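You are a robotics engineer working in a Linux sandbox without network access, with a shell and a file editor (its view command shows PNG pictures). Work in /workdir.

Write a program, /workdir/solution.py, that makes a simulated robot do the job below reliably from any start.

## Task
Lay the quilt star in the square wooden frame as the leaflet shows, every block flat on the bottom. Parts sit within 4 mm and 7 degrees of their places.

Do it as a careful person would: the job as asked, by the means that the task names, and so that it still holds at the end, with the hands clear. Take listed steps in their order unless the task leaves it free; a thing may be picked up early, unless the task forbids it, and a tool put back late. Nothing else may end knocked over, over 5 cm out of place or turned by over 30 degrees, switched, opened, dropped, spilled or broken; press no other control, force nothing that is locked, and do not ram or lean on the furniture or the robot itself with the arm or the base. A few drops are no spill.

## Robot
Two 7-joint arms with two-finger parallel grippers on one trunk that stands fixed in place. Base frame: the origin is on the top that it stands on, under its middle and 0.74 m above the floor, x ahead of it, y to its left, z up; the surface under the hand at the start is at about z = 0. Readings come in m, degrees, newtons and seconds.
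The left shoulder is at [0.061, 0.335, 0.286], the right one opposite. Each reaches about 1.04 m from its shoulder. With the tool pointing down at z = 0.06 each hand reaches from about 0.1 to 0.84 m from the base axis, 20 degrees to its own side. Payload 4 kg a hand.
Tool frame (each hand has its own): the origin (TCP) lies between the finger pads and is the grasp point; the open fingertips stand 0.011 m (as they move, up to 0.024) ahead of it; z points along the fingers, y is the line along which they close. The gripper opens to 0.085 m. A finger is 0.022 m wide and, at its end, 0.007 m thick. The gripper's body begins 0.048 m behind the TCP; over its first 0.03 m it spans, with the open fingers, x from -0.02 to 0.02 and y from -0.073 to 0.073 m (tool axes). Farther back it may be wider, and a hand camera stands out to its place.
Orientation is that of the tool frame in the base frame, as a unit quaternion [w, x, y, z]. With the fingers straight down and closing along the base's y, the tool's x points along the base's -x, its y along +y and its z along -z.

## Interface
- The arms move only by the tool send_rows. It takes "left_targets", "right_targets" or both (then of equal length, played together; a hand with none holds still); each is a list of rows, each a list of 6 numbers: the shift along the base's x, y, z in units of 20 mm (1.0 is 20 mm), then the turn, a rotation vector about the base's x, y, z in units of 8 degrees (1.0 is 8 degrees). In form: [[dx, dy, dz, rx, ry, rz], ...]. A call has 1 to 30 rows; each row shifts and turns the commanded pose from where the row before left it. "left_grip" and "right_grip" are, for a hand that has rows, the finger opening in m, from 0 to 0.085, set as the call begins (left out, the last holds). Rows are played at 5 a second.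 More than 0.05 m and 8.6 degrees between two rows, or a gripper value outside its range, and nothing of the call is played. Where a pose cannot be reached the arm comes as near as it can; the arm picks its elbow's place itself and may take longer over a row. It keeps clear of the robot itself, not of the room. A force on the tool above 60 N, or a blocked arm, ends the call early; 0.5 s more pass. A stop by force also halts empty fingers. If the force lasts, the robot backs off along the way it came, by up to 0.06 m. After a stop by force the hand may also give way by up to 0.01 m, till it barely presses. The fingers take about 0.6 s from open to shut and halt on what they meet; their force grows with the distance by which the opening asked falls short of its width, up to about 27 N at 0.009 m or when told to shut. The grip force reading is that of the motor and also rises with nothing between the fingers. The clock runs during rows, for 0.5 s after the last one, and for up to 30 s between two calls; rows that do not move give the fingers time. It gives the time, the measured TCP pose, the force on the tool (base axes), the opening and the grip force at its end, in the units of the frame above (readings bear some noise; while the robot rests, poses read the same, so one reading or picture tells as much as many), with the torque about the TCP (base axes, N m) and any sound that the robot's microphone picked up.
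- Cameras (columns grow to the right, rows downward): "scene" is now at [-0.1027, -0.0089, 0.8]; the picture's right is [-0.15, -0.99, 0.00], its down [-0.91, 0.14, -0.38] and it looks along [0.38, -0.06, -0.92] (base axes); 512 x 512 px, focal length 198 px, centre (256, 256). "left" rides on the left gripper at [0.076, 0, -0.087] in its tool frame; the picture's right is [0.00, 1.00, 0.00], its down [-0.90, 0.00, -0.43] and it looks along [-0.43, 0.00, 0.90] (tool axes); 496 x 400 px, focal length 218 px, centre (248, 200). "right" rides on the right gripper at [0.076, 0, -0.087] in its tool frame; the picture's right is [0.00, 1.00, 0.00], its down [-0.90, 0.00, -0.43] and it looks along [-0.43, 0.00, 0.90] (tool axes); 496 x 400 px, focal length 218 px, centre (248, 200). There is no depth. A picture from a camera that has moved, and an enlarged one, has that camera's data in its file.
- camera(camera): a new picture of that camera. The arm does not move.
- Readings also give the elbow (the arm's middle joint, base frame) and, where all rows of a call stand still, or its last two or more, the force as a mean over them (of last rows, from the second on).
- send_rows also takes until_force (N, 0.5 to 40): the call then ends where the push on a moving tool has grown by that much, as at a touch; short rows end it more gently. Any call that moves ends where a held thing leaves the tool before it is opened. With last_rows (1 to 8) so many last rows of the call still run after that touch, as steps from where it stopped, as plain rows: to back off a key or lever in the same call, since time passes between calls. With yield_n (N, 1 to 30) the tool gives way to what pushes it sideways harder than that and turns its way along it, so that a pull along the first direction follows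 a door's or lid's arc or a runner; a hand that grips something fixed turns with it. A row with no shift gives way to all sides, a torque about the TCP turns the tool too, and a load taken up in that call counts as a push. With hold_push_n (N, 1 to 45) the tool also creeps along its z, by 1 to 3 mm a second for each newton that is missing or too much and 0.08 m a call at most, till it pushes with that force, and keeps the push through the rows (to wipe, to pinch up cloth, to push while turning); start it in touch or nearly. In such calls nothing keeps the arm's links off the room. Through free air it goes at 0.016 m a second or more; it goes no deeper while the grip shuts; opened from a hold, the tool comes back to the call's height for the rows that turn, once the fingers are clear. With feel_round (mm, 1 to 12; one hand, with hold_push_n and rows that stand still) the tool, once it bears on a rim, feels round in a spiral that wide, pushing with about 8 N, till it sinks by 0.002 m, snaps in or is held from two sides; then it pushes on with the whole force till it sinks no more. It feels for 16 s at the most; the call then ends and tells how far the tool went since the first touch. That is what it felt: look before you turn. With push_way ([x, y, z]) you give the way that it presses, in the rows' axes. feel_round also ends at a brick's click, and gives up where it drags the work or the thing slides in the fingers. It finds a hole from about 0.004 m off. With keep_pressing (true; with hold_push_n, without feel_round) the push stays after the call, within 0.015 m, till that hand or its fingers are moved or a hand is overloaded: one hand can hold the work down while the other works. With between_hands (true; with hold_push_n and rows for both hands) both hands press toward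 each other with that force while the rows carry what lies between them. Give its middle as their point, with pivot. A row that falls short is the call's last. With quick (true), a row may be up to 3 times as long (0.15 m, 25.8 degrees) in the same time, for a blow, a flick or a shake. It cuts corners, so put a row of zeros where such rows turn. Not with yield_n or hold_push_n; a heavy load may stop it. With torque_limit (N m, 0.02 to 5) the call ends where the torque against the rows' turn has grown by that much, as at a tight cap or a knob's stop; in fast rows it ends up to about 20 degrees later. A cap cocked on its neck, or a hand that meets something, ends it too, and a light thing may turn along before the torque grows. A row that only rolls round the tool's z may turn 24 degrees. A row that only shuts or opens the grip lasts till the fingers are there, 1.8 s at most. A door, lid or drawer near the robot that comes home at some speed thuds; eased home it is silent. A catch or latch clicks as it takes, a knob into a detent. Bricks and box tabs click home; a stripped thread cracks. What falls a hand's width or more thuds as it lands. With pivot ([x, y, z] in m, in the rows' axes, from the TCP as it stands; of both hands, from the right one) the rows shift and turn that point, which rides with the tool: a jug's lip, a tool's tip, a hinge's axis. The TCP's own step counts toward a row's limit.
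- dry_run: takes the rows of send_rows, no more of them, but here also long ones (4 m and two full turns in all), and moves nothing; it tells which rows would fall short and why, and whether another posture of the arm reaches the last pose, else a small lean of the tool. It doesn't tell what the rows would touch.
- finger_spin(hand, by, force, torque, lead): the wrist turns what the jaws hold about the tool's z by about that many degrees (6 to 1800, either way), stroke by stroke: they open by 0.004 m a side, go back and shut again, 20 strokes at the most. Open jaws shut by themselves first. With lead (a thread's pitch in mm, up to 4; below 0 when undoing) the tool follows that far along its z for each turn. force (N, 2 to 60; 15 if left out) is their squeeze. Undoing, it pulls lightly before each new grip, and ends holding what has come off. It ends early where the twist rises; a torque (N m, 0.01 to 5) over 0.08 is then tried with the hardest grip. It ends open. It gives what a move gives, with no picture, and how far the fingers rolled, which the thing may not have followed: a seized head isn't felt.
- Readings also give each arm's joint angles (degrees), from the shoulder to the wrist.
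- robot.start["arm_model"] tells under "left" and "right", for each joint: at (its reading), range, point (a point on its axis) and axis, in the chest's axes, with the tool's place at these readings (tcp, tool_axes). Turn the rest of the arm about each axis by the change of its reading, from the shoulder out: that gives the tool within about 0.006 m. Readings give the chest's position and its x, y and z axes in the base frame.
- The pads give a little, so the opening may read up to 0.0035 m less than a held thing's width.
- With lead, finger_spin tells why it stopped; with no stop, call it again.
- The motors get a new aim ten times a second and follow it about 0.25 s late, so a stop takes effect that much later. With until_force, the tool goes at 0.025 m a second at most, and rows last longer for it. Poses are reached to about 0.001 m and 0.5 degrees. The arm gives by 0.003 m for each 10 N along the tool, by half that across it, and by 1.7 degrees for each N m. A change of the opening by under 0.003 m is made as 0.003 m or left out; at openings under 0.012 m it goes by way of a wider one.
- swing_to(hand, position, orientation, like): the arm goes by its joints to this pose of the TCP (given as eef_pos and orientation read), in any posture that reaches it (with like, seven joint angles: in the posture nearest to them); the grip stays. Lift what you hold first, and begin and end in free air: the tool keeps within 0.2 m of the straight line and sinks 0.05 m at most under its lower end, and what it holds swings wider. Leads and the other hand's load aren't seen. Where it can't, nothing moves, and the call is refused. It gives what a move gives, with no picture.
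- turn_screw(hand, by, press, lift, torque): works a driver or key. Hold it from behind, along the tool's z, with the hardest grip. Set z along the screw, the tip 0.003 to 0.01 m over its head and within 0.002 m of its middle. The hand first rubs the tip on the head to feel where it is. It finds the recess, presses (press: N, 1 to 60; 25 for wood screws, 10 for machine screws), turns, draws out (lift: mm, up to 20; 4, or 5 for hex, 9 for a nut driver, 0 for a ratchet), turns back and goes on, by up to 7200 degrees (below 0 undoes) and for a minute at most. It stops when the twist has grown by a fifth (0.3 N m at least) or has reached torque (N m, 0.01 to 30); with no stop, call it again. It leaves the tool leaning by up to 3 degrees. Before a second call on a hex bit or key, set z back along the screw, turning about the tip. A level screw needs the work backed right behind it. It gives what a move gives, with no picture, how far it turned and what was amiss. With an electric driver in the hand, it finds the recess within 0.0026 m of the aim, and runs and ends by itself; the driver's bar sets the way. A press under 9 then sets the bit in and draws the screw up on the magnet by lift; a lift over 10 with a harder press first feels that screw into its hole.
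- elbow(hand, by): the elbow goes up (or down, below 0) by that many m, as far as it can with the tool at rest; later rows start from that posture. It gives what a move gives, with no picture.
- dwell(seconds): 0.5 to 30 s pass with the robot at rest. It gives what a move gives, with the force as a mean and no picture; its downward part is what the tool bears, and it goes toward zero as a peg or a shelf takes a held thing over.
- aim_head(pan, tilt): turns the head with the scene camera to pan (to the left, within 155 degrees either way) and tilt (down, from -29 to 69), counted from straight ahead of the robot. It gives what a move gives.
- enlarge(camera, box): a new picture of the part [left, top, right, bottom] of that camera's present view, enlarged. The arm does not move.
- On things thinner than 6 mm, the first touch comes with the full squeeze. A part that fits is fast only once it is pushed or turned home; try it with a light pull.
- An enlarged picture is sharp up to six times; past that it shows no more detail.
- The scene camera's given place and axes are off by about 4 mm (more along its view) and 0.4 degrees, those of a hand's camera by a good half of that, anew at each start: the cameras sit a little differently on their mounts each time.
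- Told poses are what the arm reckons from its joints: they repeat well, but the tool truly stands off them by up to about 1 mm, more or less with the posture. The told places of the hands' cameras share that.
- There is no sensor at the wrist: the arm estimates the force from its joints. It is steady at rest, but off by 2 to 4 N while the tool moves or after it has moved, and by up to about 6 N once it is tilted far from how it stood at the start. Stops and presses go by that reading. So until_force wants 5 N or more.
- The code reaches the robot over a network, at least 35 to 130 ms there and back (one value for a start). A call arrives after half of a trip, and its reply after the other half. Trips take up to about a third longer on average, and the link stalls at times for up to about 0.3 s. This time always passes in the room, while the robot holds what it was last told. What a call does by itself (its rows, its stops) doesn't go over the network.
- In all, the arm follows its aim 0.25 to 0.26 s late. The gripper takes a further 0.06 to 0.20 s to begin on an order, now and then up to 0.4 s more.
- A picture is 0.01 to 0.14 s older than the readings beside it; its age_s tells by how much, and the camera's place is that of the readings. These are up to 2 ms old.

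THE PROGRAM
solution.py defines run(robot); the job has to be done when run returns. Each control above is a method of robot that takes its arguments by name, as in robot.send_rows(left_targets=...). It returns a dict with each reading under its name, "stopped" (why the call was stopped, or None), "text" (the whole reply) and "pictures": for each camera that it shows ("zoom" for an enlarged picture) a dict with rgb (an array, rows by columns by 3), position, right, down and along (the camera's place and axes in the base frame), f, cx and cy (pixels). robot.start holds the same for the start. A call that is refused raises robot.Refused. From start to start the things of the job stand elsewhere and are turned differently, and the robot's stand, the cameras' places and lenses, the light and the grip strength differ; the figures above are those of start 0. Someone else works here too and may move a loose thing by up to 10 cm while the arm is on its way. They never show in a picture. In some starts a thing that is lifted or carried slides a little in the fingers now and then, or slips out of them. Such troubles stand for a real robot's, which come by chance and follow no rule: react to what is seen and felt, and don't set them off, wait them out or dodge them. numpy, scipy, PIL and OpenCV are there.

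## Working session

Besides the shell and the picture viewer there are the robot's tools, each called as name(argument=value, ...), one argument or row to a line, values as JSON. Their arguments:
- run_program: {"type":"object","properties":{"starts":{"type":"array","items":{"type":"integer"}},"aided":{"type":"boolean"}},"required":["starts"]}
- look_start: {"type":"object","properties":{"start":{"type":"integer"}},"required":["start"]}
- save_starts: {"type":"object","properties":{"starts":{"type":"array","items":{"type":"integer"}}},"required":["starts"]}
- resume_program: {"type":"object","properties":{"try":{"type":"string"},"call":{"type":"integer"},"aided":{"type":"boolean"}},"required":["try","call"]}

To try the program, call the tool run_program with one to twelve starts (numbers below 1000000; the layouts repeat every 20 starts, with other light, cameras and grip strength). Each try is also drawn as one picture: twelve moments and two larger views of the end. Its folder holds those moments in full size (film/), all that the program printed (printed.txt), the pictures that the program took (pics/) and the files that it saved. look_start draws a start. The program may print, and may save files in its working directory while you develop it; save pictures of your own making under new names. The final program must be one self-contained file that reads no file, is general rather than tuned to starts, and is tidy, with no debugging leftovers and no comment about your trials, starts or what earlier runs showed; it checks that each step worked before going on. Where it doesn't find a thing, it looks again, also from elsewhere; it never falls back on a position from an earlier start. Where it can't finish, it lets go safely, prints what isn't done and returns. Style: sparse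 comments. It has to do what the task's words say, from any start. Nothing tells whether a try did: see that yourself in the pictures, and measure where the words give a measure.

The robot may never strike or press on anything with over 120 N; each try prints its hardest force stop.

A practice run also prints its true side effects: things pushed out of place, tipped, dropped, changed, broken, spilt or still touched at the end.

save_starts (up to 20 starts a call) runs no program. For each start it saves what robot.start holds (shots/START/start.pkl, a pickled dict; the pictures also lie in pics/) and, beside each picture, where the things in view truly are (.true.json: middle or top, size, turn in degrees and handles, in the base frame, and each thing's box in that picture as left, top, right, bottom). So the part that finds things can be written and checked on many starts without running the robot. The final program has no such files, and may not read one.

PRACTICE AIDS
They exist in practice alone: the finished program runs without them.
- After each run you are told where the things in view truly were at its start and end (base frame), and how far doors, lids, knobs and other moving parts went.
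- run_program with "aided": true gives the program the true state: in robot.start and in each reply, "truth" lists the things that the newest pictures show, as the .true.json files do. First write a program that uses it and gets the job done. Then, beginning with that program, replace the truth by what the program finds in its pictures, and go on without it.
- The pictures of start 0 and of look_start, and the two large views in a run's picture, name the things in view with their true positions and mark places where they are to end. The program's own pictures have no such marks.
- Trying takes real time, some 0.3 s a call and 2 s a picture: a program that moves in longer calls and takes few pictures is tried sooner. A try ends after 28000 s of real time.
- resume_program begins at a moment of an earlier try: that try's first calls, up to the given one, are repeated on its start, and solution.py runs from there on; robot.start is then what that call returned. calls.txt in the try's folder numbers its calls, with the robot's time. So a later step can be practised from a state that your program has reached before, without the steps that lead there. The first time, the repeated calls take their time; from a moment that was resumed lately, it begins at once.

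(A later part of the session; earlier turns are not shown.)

```bash
cd /workdir && wc -l src/*.py && cat src/a_geometry.py src/b_vision.py
```

```text
  236 src/a_geometry.py
  344 src/b_vision.py
  198 src/c_arm.py
  492 src/d_job.py
 1270 total
"""Lays the quilt star of the leaflet in the wooden frame."""
import itertools
from collections import namedtuple

import cv2
import numpy as np
from scipy import ndimage
from scipy.optimize import linear_sum_assignment
from scipy.spatial import ConvexHull
from scipy.spatial.transform import Rotation

MM = 0.001
UP = np.array([0.0, 0.0, 1.0])

# ---------------------------------------------------------------- the parts

SIDE = 45 * MM
CHAMFER = 0.7 * MM
FRAME_HALF, OPENING_HALF = 100 * MM, 78.8 * MM
FRAME_FLOOR, FRAME_RIM, TRAY_FLOOR = 14 * MM, 22 * MM, 6 * MM
ORDER = ("square", "triangle", "yellow", "red")
HEIGHT = {"square": 17 * MM, "triangle": 17 * MM, "yellow": 25 * MM, "red": 33 * MM, "frame": FRAME_RIM}
SYMMETRY = {"square": 90, "triangle": 360, "yellow": 180, "red": 180, "frame": 90}

_DIAMOND = [(39.3, -0.95), (39.3, 0.95), (0, 17.22), (-39.3, 0.95), (-39.3, -0.95), (0, -17.22)]
_SQUARE = [(1, -1), (1, 1), (-1, 1), (-1, -1)]
OUTLINE = {
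    "square": np.array(_SQUARE) * SIDE / 2,
    "triangle": np.array([(29.9, -15.91), (29.9, -14.0), (0, 15.91), (-29.9, -14.0), (-29.9, -15.91)]) * MM,
    "yellow": np.array(_DIAMOND) * MM,
    "red": np.array(_DIAMOND) * MM,
    "frame": np.array(_SQUARE) * FRAME_HALF,
}


def turn(degrees, axis=UP):
    return Rotation.from_rotvec(np.radians(degrees) * np.asarray(axis, float)).as_matrix()


def wrap(degrees, period=360):
    return (degrees + period / 2) % period - period / 2


def heading(degrees):
    return np.array([np.cos(np.radians(degrees)), np.sin(np.radians(degrees)), 0.0])


def bearing(vector):
    return np.degrees(np.arctan2(vector[1], vector[0]))


def spacing(a, b):
    return np.hypot(a[0] - b[0], a[1] - b[1])


def at_height(point, z):
    return np.array([point[0], point[1], z])


def outward_normals(outline):
    edges = np.roll(outline, -1, 0) - outline
    return np.stack([edges[:, 1], -edges[:, 0]], 1) / np.linalg.norm(edges, axis=1)[:, None]


def inset(outline, by):
    after = outward_normals(outline)
    before = np.roll(after, 1, 0)
    return outline - by * (after + before) / (1 + (after * before).sum(1))[:, None]


def ring(outline, z):
    return np.column_stack([outline, np.full(len(outline), z)])


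class Shape:
    """A convex body about its own middle."""

    def __init__(self, corners):
        self.corners = np.asarray(corners, float)
        self.planes = np.unique(ConvexHull(self.corners).equations.round(6), axis=0)
        self.radius = np.linalg.norm(self.corners, axis=1).max()

    @classmethod
    def prism(cls, outline, height, chamfer):
        top, cap = height / 2, inset(outline, chamfer)
        return cls(np.vstack([ring(cap, top), ring(outline, top - chamfer),
                              ring(outline, chamfer - top), ring(cap, -top)]))

    @classmethod
    def box(cls, xs, ys, zs):
        return cls(list(itertools.product(xs, ys, zs)))


SHAPE = {kind: Shape.prism(OUTLINE[kind], HEIGHT[kind], 0.0 if kind == "frame" else CHAMFER) for kind in OUTLINE}
WALL = Shape.box((OPENING_HALF, FRAME_HALF), (-FRAME_HALF, FRAME_HALF), (-FRAME_RIM / 2, FRAME_RIM / 2))


class Body:
    """A shape at a pose."""

    def __init__(self, kind, pos, rot, shape=None):
        self.kind, self.shape = kind, shape or SHAPE[kind]
        self.pos, self.rot = np.array(pos, float), np.array(rot, float)

    @classmethod
    def flat(cls, kind, place, yaw, floor):
        return cls(kind, at_height(place, floor + HEIGHT[kind] / 2), turn(yaw))

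    @property
    def yaw(self):
        return bearing(self.rot[:, 0])

    @property
    def tilt(self):
        return np.degrees(np.arccos(min(1.0, abs(self.rot[2, 2]))))

    @property
    def corners(self):
        return self.world(self.shape.corners)

    @property
    def top(self):
        return self.corners[:, 2].max()

    @property
    def foot(self):
        return self.corners[:, 2].min()

    def world(self, points):
        return np.asarray(points) @ self.rot.T + self.pos

    def local(self, points):
        return (np.asarray(points) - self.pos) @ self.rot

    def moved(self, shift, rotvec=(0, 0, 0)):
        return Body(self.kind, self.pos + shift, Rotation.from_rotvec(rotvec).as_matrix() @ self.rot, self.shape)

    def into(self, pos, rot):
        """This body as seen from the axes (pos, rot)."""
        return Body(self.kind, rot.T @ (self.pos - pos), rot.T @ self.rot, self.shape)

    def out_of(self, pos, rot):
        return Body(self.kind, rot @ self.pos + pos, rot @ self.rot, self.shape)

    def distance(self, points):
        """A lower bound of each point's distance from the body, below zero inside it."""
        planes = self.shape.planes
        return (self.local(points) @ planes[:, :3].T + planes[:, 3]).max(-1)

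    def hides(self, eye, points, margin):
        planes = self.shape.planes
        start = planes[:, :3] @ self.local(eye) + planes[:, 3] - margin
        rate = self.local(points) @ planes[:, :3].T + planes[:, 3] - margin - start
        with np.errstate(divide="ignore", invalid="ignore"):
            crossing = -start / rate
        enters = np.where(rate < 0, crossing, 0).max(1).clip(0)
        leaves = np.where(rate >= 0, crossing, 1).min(1).clip(None, 1)
        return enters < leaves


def walls(frame):
    return [Body("wall", frame.pos, frame.rot @ turn(angle), WALL) for angle in (0, 90, 180, 270)]


def gaps(body, other, shifts):
    """The gap between two flat bodies as seen from above, for each shift of the first."""
    mine, theirs = (b.corners[:, :2] for b in (body, other))
    mine, theirs = (points[ConvexHull(points).vertices] for points in (mine, theirs))
    normals = np.vstack([outward_normals(mine), -outward_normals(theirs)])
    return ((theirs @ normals.T).min(0) - (mine @ normals.T).max(0) - shifts[:, :2] @ normals.T).max(1)


def seat(kind, quarter):
    """A block's place in the frame's axes. Corners and sides lie at the walls, which leaves the star its play."""
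    wall = OPENING_HALF - 0.1 * MM
    star = SIDE * np.cos(np.radians(22.5))
    place, yaw = {
        "square": (np.full(2, wall - SIDE / 2), 0),
        "triangle": ((wall - OUTLINE["triangle"][2, 1], 0), 90),
        "yellow": ((star + 1.7 * MM) * heading(22.5), 22.5),
        "red": ((star + 1.1 * MM) * heading(67.5), 67.5),
    }[kind]
    return Body.flat(kind, place, yaw, FRAME_FLOOR - FRAME_RIM / 2).out_of(np.zeros(3), turn(90 * quarter))


# ---------------------------------------------------------------- the hand

CAMERA = np.array([0.076, 0.0, -0.087])
WIDTH = {"square": SIDE, "triangle": 31.8 * MM, "yellow": 31.9 * MM, "red": 31.9 * MM}
DEPTH = {"square": 6.5 * MM, "triangle": 6.5 * MM, "yellow": 6 * MM, "red": 6 * MM}
FACINGS = {"square": (0, 90, 180, 270), "triangle": (0, 180),
           "yellow": (22.5, -22.5, 157.5, 202.5), "red": (22.5, -22.5, 157.5, 202.5)}


def tool(facing, lean=0.0):
    """Fingers down with the camera toward `facing`; a lean points the fingers that way."""
    return turn(facing) @ np.diag([1.0, -1.0, -1.0]) @ turn(lean, (0, 1, 0))


def facing_of(rot):
    return bearing(rot[:, 1]) + 90


def tool_for(held, target):
    """The tool's pose that brings a held block to a target."""
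    rot = target.rot @ held.rot.T
    return target.pos - rot @ held.pos, rot


def fingertip(gap):
    """How far the fingertips stand ahead of the TCP."""
    return np.interp(gap, (0, 0.0205, 0.0323, 0.0454, 0.0605, 0.0704, 0.085),
                     (0.024, 0.0243, 0.0236, 0.0218, 0.019, 0.0163, 0.0111))


def hand_parts(pos, rot, gap):
    """Convex bodies that cover the gripper."""
    tip, half = fingertip(gap), gap / 2

    def slab(width, *section):
        return Shape([(x, y, z) for x in (-width, width) for y, z in section])

    pad = Shape.box((-0.012, 0.012), (half, half + 0.008), (tip - 0.04, tip))
    knuckle = slab(0.015, (half + 0.004, tip - 0.016), (half + 0.014, tip - 0.018),
                   (half + 0.026, tip - 0.045), (half + 0.004, tip - 0.045))
    link = slab(0.02, (half, tip - 0.038), (half + 0.024, tip - 0.038), (0.045 + 0.7 * half, -0.065), (0.005, -0.07))
    palm = Shape.box((-0.035, 0.035), (-0.04, 0.04), (-0.16, -0.06))
    return [Body("hand", pos, rot @ turn(angle), shape)
            for shape in (pad, knuckle, link) for angle in (0, 180)] + [Body("hand", pos, rot, palm)]


def finger_points(gap):
    """Points on the outside of both fingers, in the tool's axes."""
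    section = ((0, 0), (0.007, 0), (0.007, 0.01), (0.013, 0.018), (0.019, 0.03), (0.026, 0.045))
    return np.array([(x, side * (gap / 2 + out), fingertip(gap) - back)
                     for x in np.linspace(-0.011, 0.011, 5) for side in (-1, 1) for out, back in section])


# ---------------------------------------------------------------- seeing

def colour_score(kind, rgb):
    """Grows with how much a colour is like that of the kind."""
    red, green, blue = np.moveaxis(np.log(rgb + 6.0), -1, 0)
    warm, gold = red - green, green - blue
    if kind == "square":
        return -warm
    if kind == "yellow":
        return gold
    if kind == "red":
        return warm - 0.5 * gold
    if kind == "triangle":
        return 0.5 * green - np.abs(warm) - np.abs(gold)
    return warm - green


class View:
    """A picture, its camera, and the parts of the hand that stand in its way."""

    def __init__(self, picture, screens=()):
        self.rgb = cv2.GaussianBlur(np.asarray(picture["rgb"], np.float32), (0, 0), 0.6)
        self.eye = np.array(picture["position"], float)
        left, _, right = np.linalg.svd(np.array([picture["right"], picture["down"], picture["along"]], float).T)
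        self.axes = left @ right
        self.focal = float(picture["f"])
        self.centre = np.array([picture["cx"], picture["cy"]], float)
        self.size = np.array(self.rgb.shape[1::-1])
        self.screens = list(screens)

    def correct(self, error):
        """Applies a shift and a small turn of the camera, both in its own axes."""
        self.eye = self.eye + self.axes @ error[:3]
        self.axes = self.axes @ Rotation.from_rotvec(error[3:]).as_matrix()
        return self

    def project(self, points):
        seen = (np.asarray(points) - self.eye) @ self.axes
        return self.centre + self.focal * seen[..., :2] / np.maximum(seen[..., 2:], 1e-3)

    def unproject(self, pixel, z):
        ray = self.axes @ np.append((np.asarray(pixel) - self.centre) / self.focal, 1.0)
        return self.eye + ray * (z - self.eye[2]) / min(ray[2], -1e-3)

    def scale(self, points):
        """Pixels to the metre."""
        return self.focal / np.maximum((np.asarray(points) - self.eye) @ self.axes[:, 2], 1e-3)

    def box(self, point, radius):
        half = np.minimum(radius * self.scale(point) * self.size / self.size[1], self.size / 2)
        middle = np.clip(self.project(point), half, self.size - half)
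        return [int(round(edge)) for edge in (*(middle - half), *(middle + half))]

    def sample(self, pixels):
        grid = (np.asarray(pixels) - 0.5).astype(np.float32)
        return cv2.remap(self.rgb, grid[..., 0], grid[..., 1], cv2.INTER_CUBIC,
                         borderMode=cv2.BORDER_REPLICATE).clip(0, 255)

    def shows(self, points, others=(), margin=0.0):
        pixels = self.project(points)
        clear = ((pixels > 4) & (pixels < self.size - 4)).all(1)
        for body in self.screens:
            clear &= ~body.hides(self.eye, points, 0.0)
        for body in others:
            clear &= ~body.hides(self.eye, points, margin)
        return clear


def silhouette(points, view):
    """Indices of the points that bound a convex body in a view."""
    return cv2.convexHull(view.project(points).astype(np.float32), clockwise=False, returnPoints=False).ravel()


def visible_edges(body, view):
    """(start, end, room) in the body's axes; room is how many pixels off the next edge begins, if one is near."""
    if body.kind != "triangle":
        corners = body.shape.corners[silhouette(body.corners, view)]
        return [(a, b, np.inf) for a, b in zip(corners, np.roll(corners, -1, 0))]
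    eye = body.local(view.eye)
    near = np.sign(eye[2]) * (HEIGHT["triangle"] - CHAMFER) / 2
    corners = ring(inset(OUTLINE["triangle"], CHAMFER / 3), near)[::-1 if near > 0 else 1]
    edges = []
    for a, b in zip(corners, np.roll(corners, -1, 0)):
        across = 2 * near * UP
        pixels = view.project(body.world([a, b, a - across]))
        width = (pixels[2] - pixels[0]) @ outward_normals(pixels)[0]
        if width > 3:
            edges += [(a, b, width / 2), (a - across, b - across, width / 2)]
        else:
            edges.append((a - across / 2 * (width > 0), b - across / 2 * (width > 0), np.inf))
    return edges


def edge_points(body, view):
    edges = visible_edges(body, view)
    ends = [view.project(body.world([a, b])) for a, b, _ in edges]
    lengths = np.array([np.linalg.norm(pixels[1] - pixels[0]) for pixels in ends])
    step = max(min(5.0, lengths.sum() / 48), min(lengths.sum(), 4000) / 200, 1.0)
    rows = [np.zeros((0, 6))]
    for (a, b, room), pixels, length in zip(edges, ends, lengths):
        count = min(int(length / step), 200)
        if count >= 2:
            shares = (np.arange(count) + 1) / (count + 1)
            rows.append(np.hstack([a + shares[:, None] * (b - a),
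                                   np.tile([*outward_normals(pixels)[0], room], (count, 1))]))
    rows = np.vstack(rows)
    return rows[:, :3], rows[:, 3:5], rows[:, 5]


class Edges:
    """Where a body's edges are found in a view, within `reach` of where they should be."""

    def __init__(self, body, view, reach, others=()):
        self.view = view
        points, normals, room = edge_points(body, view)
        world = body.world(points)
        lifted = world + 2.5 * MM * (view.eye - world) / np.linalg.norm(view.eye - world, axis=1)[:, None]
        clear = view.shows(lifted, others, 0.3 * MM)
        self.share_in_view = clear.mean() if len(clear) else 0.0
        for other in others:
            if other.kind == body.kind:
                clear &= ~other.hides(view.eye, 3 * world - 2 * view.eye, 1 * MM)
        self.tried = int(clear.sum())
        points, normals, room, world = points[clear], normals[clear], room[clear], world[clear]
        found, offsets = np.zeros(0, bool), np.zeros(0)
        pixels = view.project(world)
        if self.tried:
            span = np.clip(np.minimum(reach * view.scale(world), room), 2.0, 40.0)
            found, offsets = self._search(body.kind, pixels, normals, span, np.isfinite(room))
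        self.points, self.normals = points[found], normals[found]
        self.pixels = (pixels + offsets[:, None] * normals)[found]

    def _search(self, kind, pixels, normals, span, either_way):
        half = int(2 * span.max()) + 8
        steps = np.arange(-half, half + 1) / 2
        colours = self.view.sample(pixels[:, None] + steps[None, :, None] * normals[:, None])
        score = colour_score(kind, colours)
        drop = np.zeros_like(score)
        drop[:, 3:-3] = score[:, :-6] - score[:, 6:]
        drop[either_way] = np.abs(drop[either_way])
        nearness = np.where(np.abs(steps) <= span[:, None], 1 - 0.5 * (steps / span[:, None]) ** 2, 0)
        best = (np.minimum(drop, 0.3 + 0.2 * drop) * nearness).argmax(1).clip(8, len(steps) - 9)
        rows = np.arange(len(best))[:, None]
        window = colours[rows, best[:, None] + np.arange(-6, 7)]
        contrast = window[:, 2] - window[:, -3]
        slope = np.einsum("ijk,ik->ij", window[:, :-2] - window[:, 2:], contrast)
        peak = 2 + slope[:, 2:-2].argmax(1)
        before, at, after = (slope[rows[:, 0], peak + k] for k in (-1, 0, 1))
        vertex = (0.5 * (before - after) / np.minimum(before - 2 * at + after, -1e-6)).clip(-0.5, 0.5)
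        strong = drop[rows[:, 0], best] > (0.04 if kind == "triangle" else 0.12)
        return strong, steps[best] + (peak - 5 + vertex) / 2

    def misfit(self, body):
        """In metres, across the outline."""
        world = body.world(self.points)
        return ((self.view.project(world) - self.pixels) * self.normals).sum(1) / self.view.scale(world)


def least_squares(residuals, start, spread, noise):
    """Robust Gauss-Newton; `spread` tells how far from zero each unknown may plausibly lie."""
    spread = np.asarray(spread, float)
    free = np.flatnonzero(spread)
    x = np.array(start, float)
    for _ in range(4):
        r = residuals(x) / noise
        slopes = np.stack([(residuals(x + 1e-5 * np.eye(len(x))[k]) / noise - r) / 1e-5 for k in free], 1)
        weighted = slopes.T / (1 + r ** 2) / 4
        stiffness = spread[free] ** -2.0
        x[free] -= np.linalg.solve(weighted @ slopes + np.diag(stiffness), weighted @ r + stiffness * x[free])
    return x


LYING = (0.02, 0.02, 0, 0, 0, 0.5)
LYING_AT_ANY_HEIGHT = (0.02, 0.02, 0.02, 0, 0, 0.5)
ANY_POSE = (0.02, 0.02, 0.02, 0.3, 0.3, 0.5)


def fit(body, views, spread=LYING, reach=4 * MM, others=(), axes=np.eye(3)):
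    """Moves a body onto its outline. Returns it, the share of the outline that agrees, and the share in view."""
    def posed(x):
        return body.moved(axes @ x[:3], axes @ x[3:])

    x = np.zeros(6)
    grain = max(1 / view.scale(body.pos) for view in views)
    for share in (1, 0.6, 0.3, 0.2):
        edges = [Edges(posed(x), view, max(share * reach, 1.2 * MM), others) for view in views]
        if sum(len(e.points) for e in edges) < 8:
            return body, 0.0, max(e.share_in_view for e in edges)
        noise = max(0.25 * MM, 0.3 * grain, 0.25 * share * reach)
        x = least_squares(lambda y: np.concatenate([e.misfit(posed(y)) for e in edges]), x, spread, noise)
    tolerance = max(0.7 * MM, 0.8 * grain)
    agreeing = sum((np.abs(e.misfit(posed(x))) < tolerance).sum() for e in edges)
    return posed(x), agreeing / sum(e.tried for e in edges), max(e.share_in_view for e in edges)


def fit_lying(body, views, others):
    """Like `fit`, from several starts, for a flat body whose place and height are roughly known."""
    results = []
    for shift in [np.zeros(3)] + [4 * MM * heading(angle) for angle in (0, 90, 180, 270)]:
        level = fit(body.moved(shift), views, LYING, 6 * MM, others)[0]
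        results.append(fit(level, views, LYING_AT_ANY_HEIGHT, 2 * MM, others))
    return max(results, key=lambda result: result[1] - 10 * abs(result[0].foot - body.foot))


def calibrate(frame, views):
    """The error of a hand camera's mount from several views of the frame, and the frame itself."""
    fits = [fit(frame, [view], LYING_AT_ANY_HEIGHT, 15 * MM) for view in views]
    if min(agreement for _, agreement, _ in fits) < 0.6:
        return None, frame
    edges = [Edges(body, view, 1.5 * MM) for (body, _, _), view in zip(fits, views)]
    told = [(view.eye, view.axes) for view in views]

    def residuals(x):
        parts = []
        for e, (eye, axes), wobble in zip(edges, told, x[9:].reshape(-1, 6)):
            e.view.eye, e.view.axes = eye, axes
            e.view.correct(x[:6] + wobble)
            parts.append(e.misfit(frame.moved([x[6], x[7], 0], [0, 0, x[8]])))
        return np.concatenate(parts)

    spread = [3 * MM] * 3 + [0.004] * 3 + [0.02, 0.02, 0.1] + ([0.3 * MM] * 3 + [0.0005] * 3) * len(views)
    x = np.zeros(len(spread))
    for noise in (5 * MM, 1 * MM, 0.3 * MM):
        x = least_squares(residuals, x, spread, noise)
    return x[:6], frame.moved([x[6], x[7], 0], [0, 0, x[8]])


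def colour_masks(kind, view):
    """Guesses at which pixels are of the kind."""
    logs = np.log(cv2.GaussianBlur(view.rgb, (0, 0), 0.7) + 6.0)
    warm, gold = logs[..., 0] - logs[..., 1], logs[..., 1] - logs[..., 2]
    if kind == "square":
        return [warm < -0.16]
    if kind == "yellow":
        return [(gold > 0.58) & (warm < 0.55) & (warm > 0.1)]
    if kind == "red":
        return [(warm > 0.6) & (gold < 0.45)]
    if kind == "frame":
        return [(logs[..., 1] < level) & (warm > 0.12) & (warm < 0.55) & (gold > 0.05) & (gold < 0.5)
                for level in np.arange(4.2, 5.0, 0.08)]
    pale = (np.abs(warm) < 0.25) & (np.abs(gold) < 0.3)
    return [pale & (logs[..., 2] > level) for level in np.arange(4.6, 5.5, 0.06)]


def fill(shape, pixels):
    hull = cv2.convexHull(np.round(np.clip(pixels, -1000, 1000) * 16).astype(np.int32))
    return cv2.fillConvexPoly(np.zeros(shape, np.uint8), hull, 1, shift=4)


def best_match(blob, origin, view, rest, corners):
    """The yaw and place at which the given corners of a resting body cover a blob best."""
    rows, columns = np.nonzero(blob)
    middle = origin + np.array([columns.mean(), rows.mean()]) + 0.5
    place = view.unproject(middle, rest.pos[2])
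    span = rest.shape.radius * view.scale(place)
    shrink = min(1.0, 20 / span)
    half = int(1.4 * span * shrink) + 3
    small = cv2.resize(blob.astype(np.float32), None, fx=shrink, fy=shrink, interpolation=cv2.INTER_AREA)
    small = cv2.copyMakeBorder(small, half, half, half, half, cv2.BORDER_CONSTANT, value=0)
    best = (-1.0, None)
    for yaw in np.arange(0, SYMMETRY[rest.kind] if rest.tilt < 1 else 360, 7.5):
        body = Body(rest.kind, place, turn(yaw) @ rest.rot)
        stamp = fill((2 * half + 1,) * 2, (view.project(body.world(corners)) - middle) * shrink + half)
        rim = cv2.dilate(stamp, np.ones((5, 5), np.uint8)) - stamp
        template = stamp / max(stamp.sum(), 1) - 0.4 * rim / max(rim.sum(), 1)
        _, score, _, at = cv2.minMaxLoc(cv2.matchTemplate(small, template.astype(np.float32), cv2.TM_CCORR))
        if score > best[0]:
            pixel = origin + (np.array(at) + 0.5) / shrink
            best = (score, Body(rest.kind, view.unproject(pixel, rest.pos[2]), body.rot))
    return best


def blobs(kind, view, z, wanted):
    """Patches of the kind's colour and about its size, as (mask, origin, pixels of one such thing)."""
    single = kind in ("triangle", "frame")
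    seen = []
    for mask in colour_masks(kind, view):
        mask = cv2.morphologyEx(mask.astype(np.uint8), cv2.MORPH_OPEN, np.ones((3, 3), np.uint8))
        _, labels, stats, middles = cv2.connectedComponentsWithStats(mask)
        for label in 1 + np.flatnonzero(stats[1:, 4] > 30):
            place = view.unproject(middles[label] + 0.5, z)
            if spacing(place, view.eye) > 1.5 * view.eye[2] + 0.1 or not wanted(place):
                continue
            left, top, width, height = stats[label, :4]
            blob = labels[top:top + height, left:left + width] == label
            if kind == "frame":
                blob = fill(blob.shape, np.argwhere(blob)[:, ::-1]) > 0
            pixels = view.project(Body(kind, place, np.eye(3)).corners).astype(np.float32)
            area = max(cv2.contourArea(cv2.convexHull(pixels)), 1)
            size = blob.sum() / area
            if 0.35 < size < (1.5 if single else 5) and not any(
                    spacing(place, p) < 4 * MM and abs(size - s) < 0.12 for p, s in seen):
                seen.append((place, size))
                yield blob, np.array([left, top]), area


def distinct(found):
    kept = []
    for body, agreement in sorted(found, key=lambda item: -item[1]):
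        if all(spacing(body.pos, other.pos) > 22 * MM for other, _ in kept):
            kept.append((body, agreement))
    return kept


def detect(kind, view, floor=TRAY_FLOOR / 2, wanted=lambda place: True, others=()):
    """All things of a kind that lie flat in a view, as (body, share of its edges found), the surest first."""
    rest = Body.flat(kind, (0, 0), 0, floor)
    stamps = [rest.shape.corners]
    if kind == "triangle":
        stamps.append(ring(OUTLINE[kind], HEIGHT[kind] / 2))
    found = []
    for (blob, origin, area), corners in itertools.product(blobs(kind, view, rest.pos[2], wanted), stamps):
        for _ in range(1 if kind in ("triangle", "frame") else 4):
            if blob.sum() < 0.35 * area:
                break
            score, body = best_match(blob, origin, view, rest, corners)
            if score < 0.45:
                break
            spread = (0.02, 0.02, 0.003, 0, 0, 0.5)
            body, agreement, in_view = fit(body, [view], spread, 0.15 * body.shape.radius, others)
            if agreement > 0.6 and agreement * in_view > 0.45:
                found.append((body, agreement * in_view))
            stamp = fill(blob.shape, view.project(body.corners) - origin)
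            blob = blob & (cv2.dilate(stamp, np.ones((3, 3), np.uint8)) == 0)
    return distinct(found)


def bare_spots(views):
    """Places on the table or in a tray, as rows of x, y and the radius of plain wood around them."""
    cell = 2 * MM
    xs, ys = np.arange(0.05, 0.56, cell), np.arange(-0.6, 0.6, cell)
    grid = np.stack([*np.meshgrid(xs, ys, indexing="ij"), np.full((len(xs), len(ys)), TRAY_FLOOR / 2)], -1)
    plain = np.zeros(grid.shape[:2], bool)
    for view in views:
        pixels = view.project(grid)
        logs = cv2.GaussianBlur(np.log(view.sample(pixels) + 6), (0, 0), 0.8)
        warm, gold = logs[..., 0] - logs[..., 1], logs[..., 1] - logs[..., 2]
        plain |= (((pixels > 4) & (pixels < view.size - 4)).all(-1) & (np.hypot(*np.gradient(logs[..., 2])) < 0.05)
                  & (warm > 0.02) & (warm < 0.35) & (gold > 0.04) & (gold < 0.5))
    radius = ndimage.distance_transform_edt(np.pad(plain, 1))[1:-1, 1:-1] * cell
    spots = np.dstack([grid[..., :2], radius])[::6, ::6].reshape(-1, 3)
    return spots[spots[:, 2] > 25 * MM]
```

```bash
cd /workdir && cat src/c_arm.py
```

```text
# ---------------------------------------------------------------- moving

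UPPER_ARM, FOREARM, HAND_LENGTH = 0.4208, 0.3143, 0.3095
JOINT_SIGNS = {"left": (-1, 1, 1, 1, 1, 1, 1), "right": (1, 1, -1, 1, -1, 1, -1)}
SHOULDER = {"left": np.array([0.06, 0.33, 0.286]), "right": np.array([0.06, -0.33, 0.286])}
REST = {"left": np.array([0.21, 0.62, 0.18]), "right": np.array([0.49, -0.43, 0.17])}
NEAREST, FARTHEST, WRIST_ROLL = 0.275, 0.71, 135
TRAVEL_HEIGHT = 0.105
MOST_LAG = (3 * MM, 3 * MM, 3 * MM, 1.5)


class Trouble(Exception):
    """A step did not work; the table has to be looked over before going on."""


class Arm:
    def __init__(self, robot, side):
        self.robot, self.side, self.shoulder = robot, side, SHOULDER[side]
        self.camera_error = None
        self.held = None
        self.lag = np.zeros(4)
        self.resting = False
        self._read(robot.start, aim_there=True)
        self.lens = View(robot.start["pictures"][side])
        self.lens.eye, self.lens.axes = self.rot.T @ (self.lens.eye - self.pos), self.rot.T @ self.lens.axes

    def _read(self, reply, aim_there):
        w, x, y, z = reply[self.side + "_orientation"]
        self.pos = np.array(reply[self.side + "_eef_pos"], float)
        self.rot = Rotation.from_quat([x, y, z, w]).as_matrix()
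        self.gap = reply[self.side + "_finger_gap"]
        self.elbow = np.array(reply[self.side + "_elbow"], float)
        if aim_there:
            self.aim = (self.pos, self.rot)

    def azimuth(self, pos):
        return bearing(pos - self.shoulder)

    def posture(self, pos, rot):
        """The joint angles with the elbow up, and the elbow's place."""
        wrist = pos - HAND_LENGTH * rot[:, 2] - self.shoulder
        span = np.linalg.norm(wrist)
        along = wrist / span
        upward = UP - along[2] * along
        ahead = (UPPER_ARM ** 2 + span ** 2 - FOREARM ** 2) / (2 * span)
        elbow = ahead * along + np.sqrt(max(UPPER_ARM ** 2 - ahead ** 2, 1e-6)) * upward / np.linalg.norm(upward)
        angles, axes = [], np.eye(3)
        for link in (elbow, wrist - elbow, rot[:, 2]):
            link = axes.T @ link / np.linalg.norm(link)
            angles += [bearing(link), np.degrees(np.arccos(np.clip(link[2], -1, 1)))]
            axes = axes @ turn(angles[-2]) @ turn(angles[-1], (0, 1, 0))
        return np.array(angles + [bearing(-axes.T @ rot[:, 0])]), self.shoulder + elbow

    def strain(self, pos, rot):
        """Zero for an easy pose, more near the arm's limits or the trunk, infinite beyond them."""
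        wrist = pos - HAND_LENGTH * rot[:, 2]
        span = spacing(wrist, self.shoulder)
        if not NEAREST - 0.005 < span < FARTHEST:
            return np.inf
        angles, _ = self.posture(pos, rot)
        roll = abs(angles[6])
        hand = pos + np.array([(0, 0.04, -0.07), (0, -0.04, -0.07), (0.06, 0, -0.09), (0, 0, -0.2)]) @ rot.T
        room = min(spacing(point, post) for point in hand for post in (*SHOULDER.values(), (0.01, 0))) - 0.085
        if roll > WRIST_ROLL or angles[5] > 112 or room < 0:
            return np.inf
        return (max(0, roll - 70) / 50) ** 2 + max(0, span - 0.66) * 30 + max(0, 0.03 - room) * 60

    def line(self, start, pos, rot, step=0.04):
        """Poses along a straight line, bent around the shoulder, with the wrist turned the way that it can go."""
        begin, turned = start
        first, last = facing_of(turned), facing_of(rot)
        wrists = [p - HAND_LENGTH * r[:, 2] for p, r in (start, (pos, rot))]
        sweep = wrap(last - first)
        if abs(sweep) > 30:
            before, after = (self.azimuth(wrist) for wrist in wrists)
            sweep = after + wrap(last - after) - before - wrap(first - before)
        slant = turn(-first) @ turned
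        tilt = Rotation.from_matrix(turn(-last) @ rot @ slant.T).as_rotvec()
        nearest = min(NEAREST + 0.01, *(spacing(wrist, self.shoulder) for wrist in wrists))
        count = int(max(np.linalg.norm(pos - begin) / step, np.hypot(sweep, np.degrees(np.linalg.norm(tilt))) / 8)) + 1
        while True:
            poses = []
            for share in np.arange(1, count + 1) / count:
                p = begin + share * (pos - begin)
                r = turn(first + share * sweep) @ Rotation.from_rotvec(share * tilt).as_matrix() @ slant
                wrist = p - HAND_LENGTH * r[:, 2]
                poses.append((p + max(0, nearest - spacing(wrist, self.shoulder)) * heading(self.azimuth(wrist)), r))
            if np.linalg.norm(np.diff([begin] + [p for p, _ in poses], axis=0), axis=1).max() < 0.048:
                return poses
            count += 1

    def route(self, pos, rot, height=TRAVEL_HEIGHT, step=0.04):
        """Up to `height`, across, and down."""
        poses = [self.aim]
        if self.aim[0][2] < height - 2 * MM:
            poses += self.line(self.aim, at_height(self.aim[0], height), self.aim[1], 0.02)
            poses.append(poses[-1])
        poses += self.line(poses[-1], at_height(pos, max(height, pos[2])), rot, step)
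        if pos[2] < height - 0.1 * MM:
            poses += [poses[-1]] + self.line(poses[-1], pos, rot, 0.02)
        return poses[1:]

    def _rows(self, poses):
        return [[*map(float, (p - before) / 0.02),
                 *map(float, Rotation.from_matrix(r @ turned.T).as_rotvec(degrees=True) / 8)]
                for (before, turned), (p, r) in zip([self.aim] + poses, poses)]

    def can_follow(self, poses):
        every = len(poses) // 30 + 1
        rows = self._rows(poses[(len(poses) - 1) % every::every])
        text = self.robot.dry_run(**{self.side + "_targets": rows})["text"]
        if "fall short" in text: log("dry", self.side, text)
        return "fall short" not in text

    def follow(self, poses, gap=None, **options):
        """Returns why the arm was stopped, or None."""
        self.resting = False
        if gap is not None:
            options[self.side + "_grip"] = float(np.clip(gap, 0, 0.085))
        for first in range(0, len(poses), 30):
            part = poses[first:first + 30]
            reply = self.robot.send_rows(**{self.side + "_targets": self._rows(part)}, **options)
            self.aim = part[-1]
            self._read(reply, aim_there=bool(reply["stopped"]))
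            log("  go", self.side[0], reply["t"], "aim", part[-1][0] * 1e3, "err", (self.pos - part[-1][0]) * 1e3, Rotation.from_matrix(self.rot @ part[-1][1].T).as_rotvec(degrees=True), "F", reply[self.side + "_ft_force"], "gap", self.gap, "j7", reply[self.side + "_joint angles"][6], "el", (self.elbow - self.posture(self.pos, self.rot)[1]) * 100, reply["stopped"] or "", [l for l in reply["text"].split("\n") if "sound" in l or "heard" in l] or "")
            if reply["stopped"]:
                return reply["stopped"]
            if np.linalg.norm(self.pos - self.aim[0]) > 8 * MM:
                self.aim = (self.pos, self.rot)
                return "the arm fell short"
        return None

    def go(self, poses, gap=None):
        stopped = self.follow(poses, gap)
        if stopped:
            raise Trouble(stopped)

    def lead(self, targets, step, force):
        """Takes the held block through the targets, allowing for the arm's lag."""
        poses = [self.aim]
        for target in targets:
            goal = tool_for(self.held, target.moved(self.lag[:3], np.radians(self.lag[3]) * UP))
            poses += self.line(poses[-1], *goal, step)
        return self.follow(poses[1:], until_force=force)

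    def settle(self, target, force):
        """Works off what the joints' friction leaves between the held block and a target."""
        for _ in range(4):
            load = self.load
            miss = np.append(target.pos - load.pos, wrap(target.yaw - load.yaw))
            log("    miss", miss * (1e3, 1e3, 1e3, 1))
            if np.hypot(*miss[:2]) < 0.35 * MM and abs(miss[2]) < 0.8 * MM and abs(miss[3]) < 0.35:
                break
            self.lag = np.clip(self.lag + 0.9 * miss, -np.array(MOST_LAG), MOST_LAG)
            stopped = self.lead([target], 0.003, force)
            if stopped:
                return stopped
        return None

    def grip(self, gap):
        self.follow([self.aim], gap)

    def swing(self, pos, rot):
        x, y, z, w = map(float, Rotation.from_matrix(rot).as_quat())
        like = self.posture(pos, rot)[0] * JOINT_SIGNS[self.side]
        try:
            reply = self.robot.swing_to(hand=self.side, position=[*map(float, pos)],
                                        orientation=[w, x, y, z], like=[*map(float, like)])
        except self.robot.Refused as why:
            log("swing refused", why)
            return False
        self._read(reply, aim_there=True)
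        log("swing", self.side, reply["t"], self.pos * 1e3, reply["stopped"], reply[self.side + "_joint angles"])
        return not reply["stopped"]

    def rest_pose(self):
        return REST[self.side], tool(self.azimuth(REST[self.side]))

    def rest(self):
        if not self.resting:
            self.go(self.route(*self.rest_pose()))
            self.resting = True

    def look(self, point=None, radius=None):
        """A picture from the hand camera, enlarged around a point if one is given."""
        if point is None:
            picture = self.robot.camera(camera=self.side)["pictures"][self.side]
        else:
            box = self.lens.box(self.rot.T @ (point - self.pos), radius)
            picture = self.robot.enlarge(camera=self.side, box=box)["pictures"]["zoom"]
        view = View(picture, hand_parts(self.pos, self.rot, self.gap))
        return view if self.camera_error is None else view.correct(self.camera_error)

    @property
    def load(self):
        return self.held.out_of(self.pos, self.rot)
```

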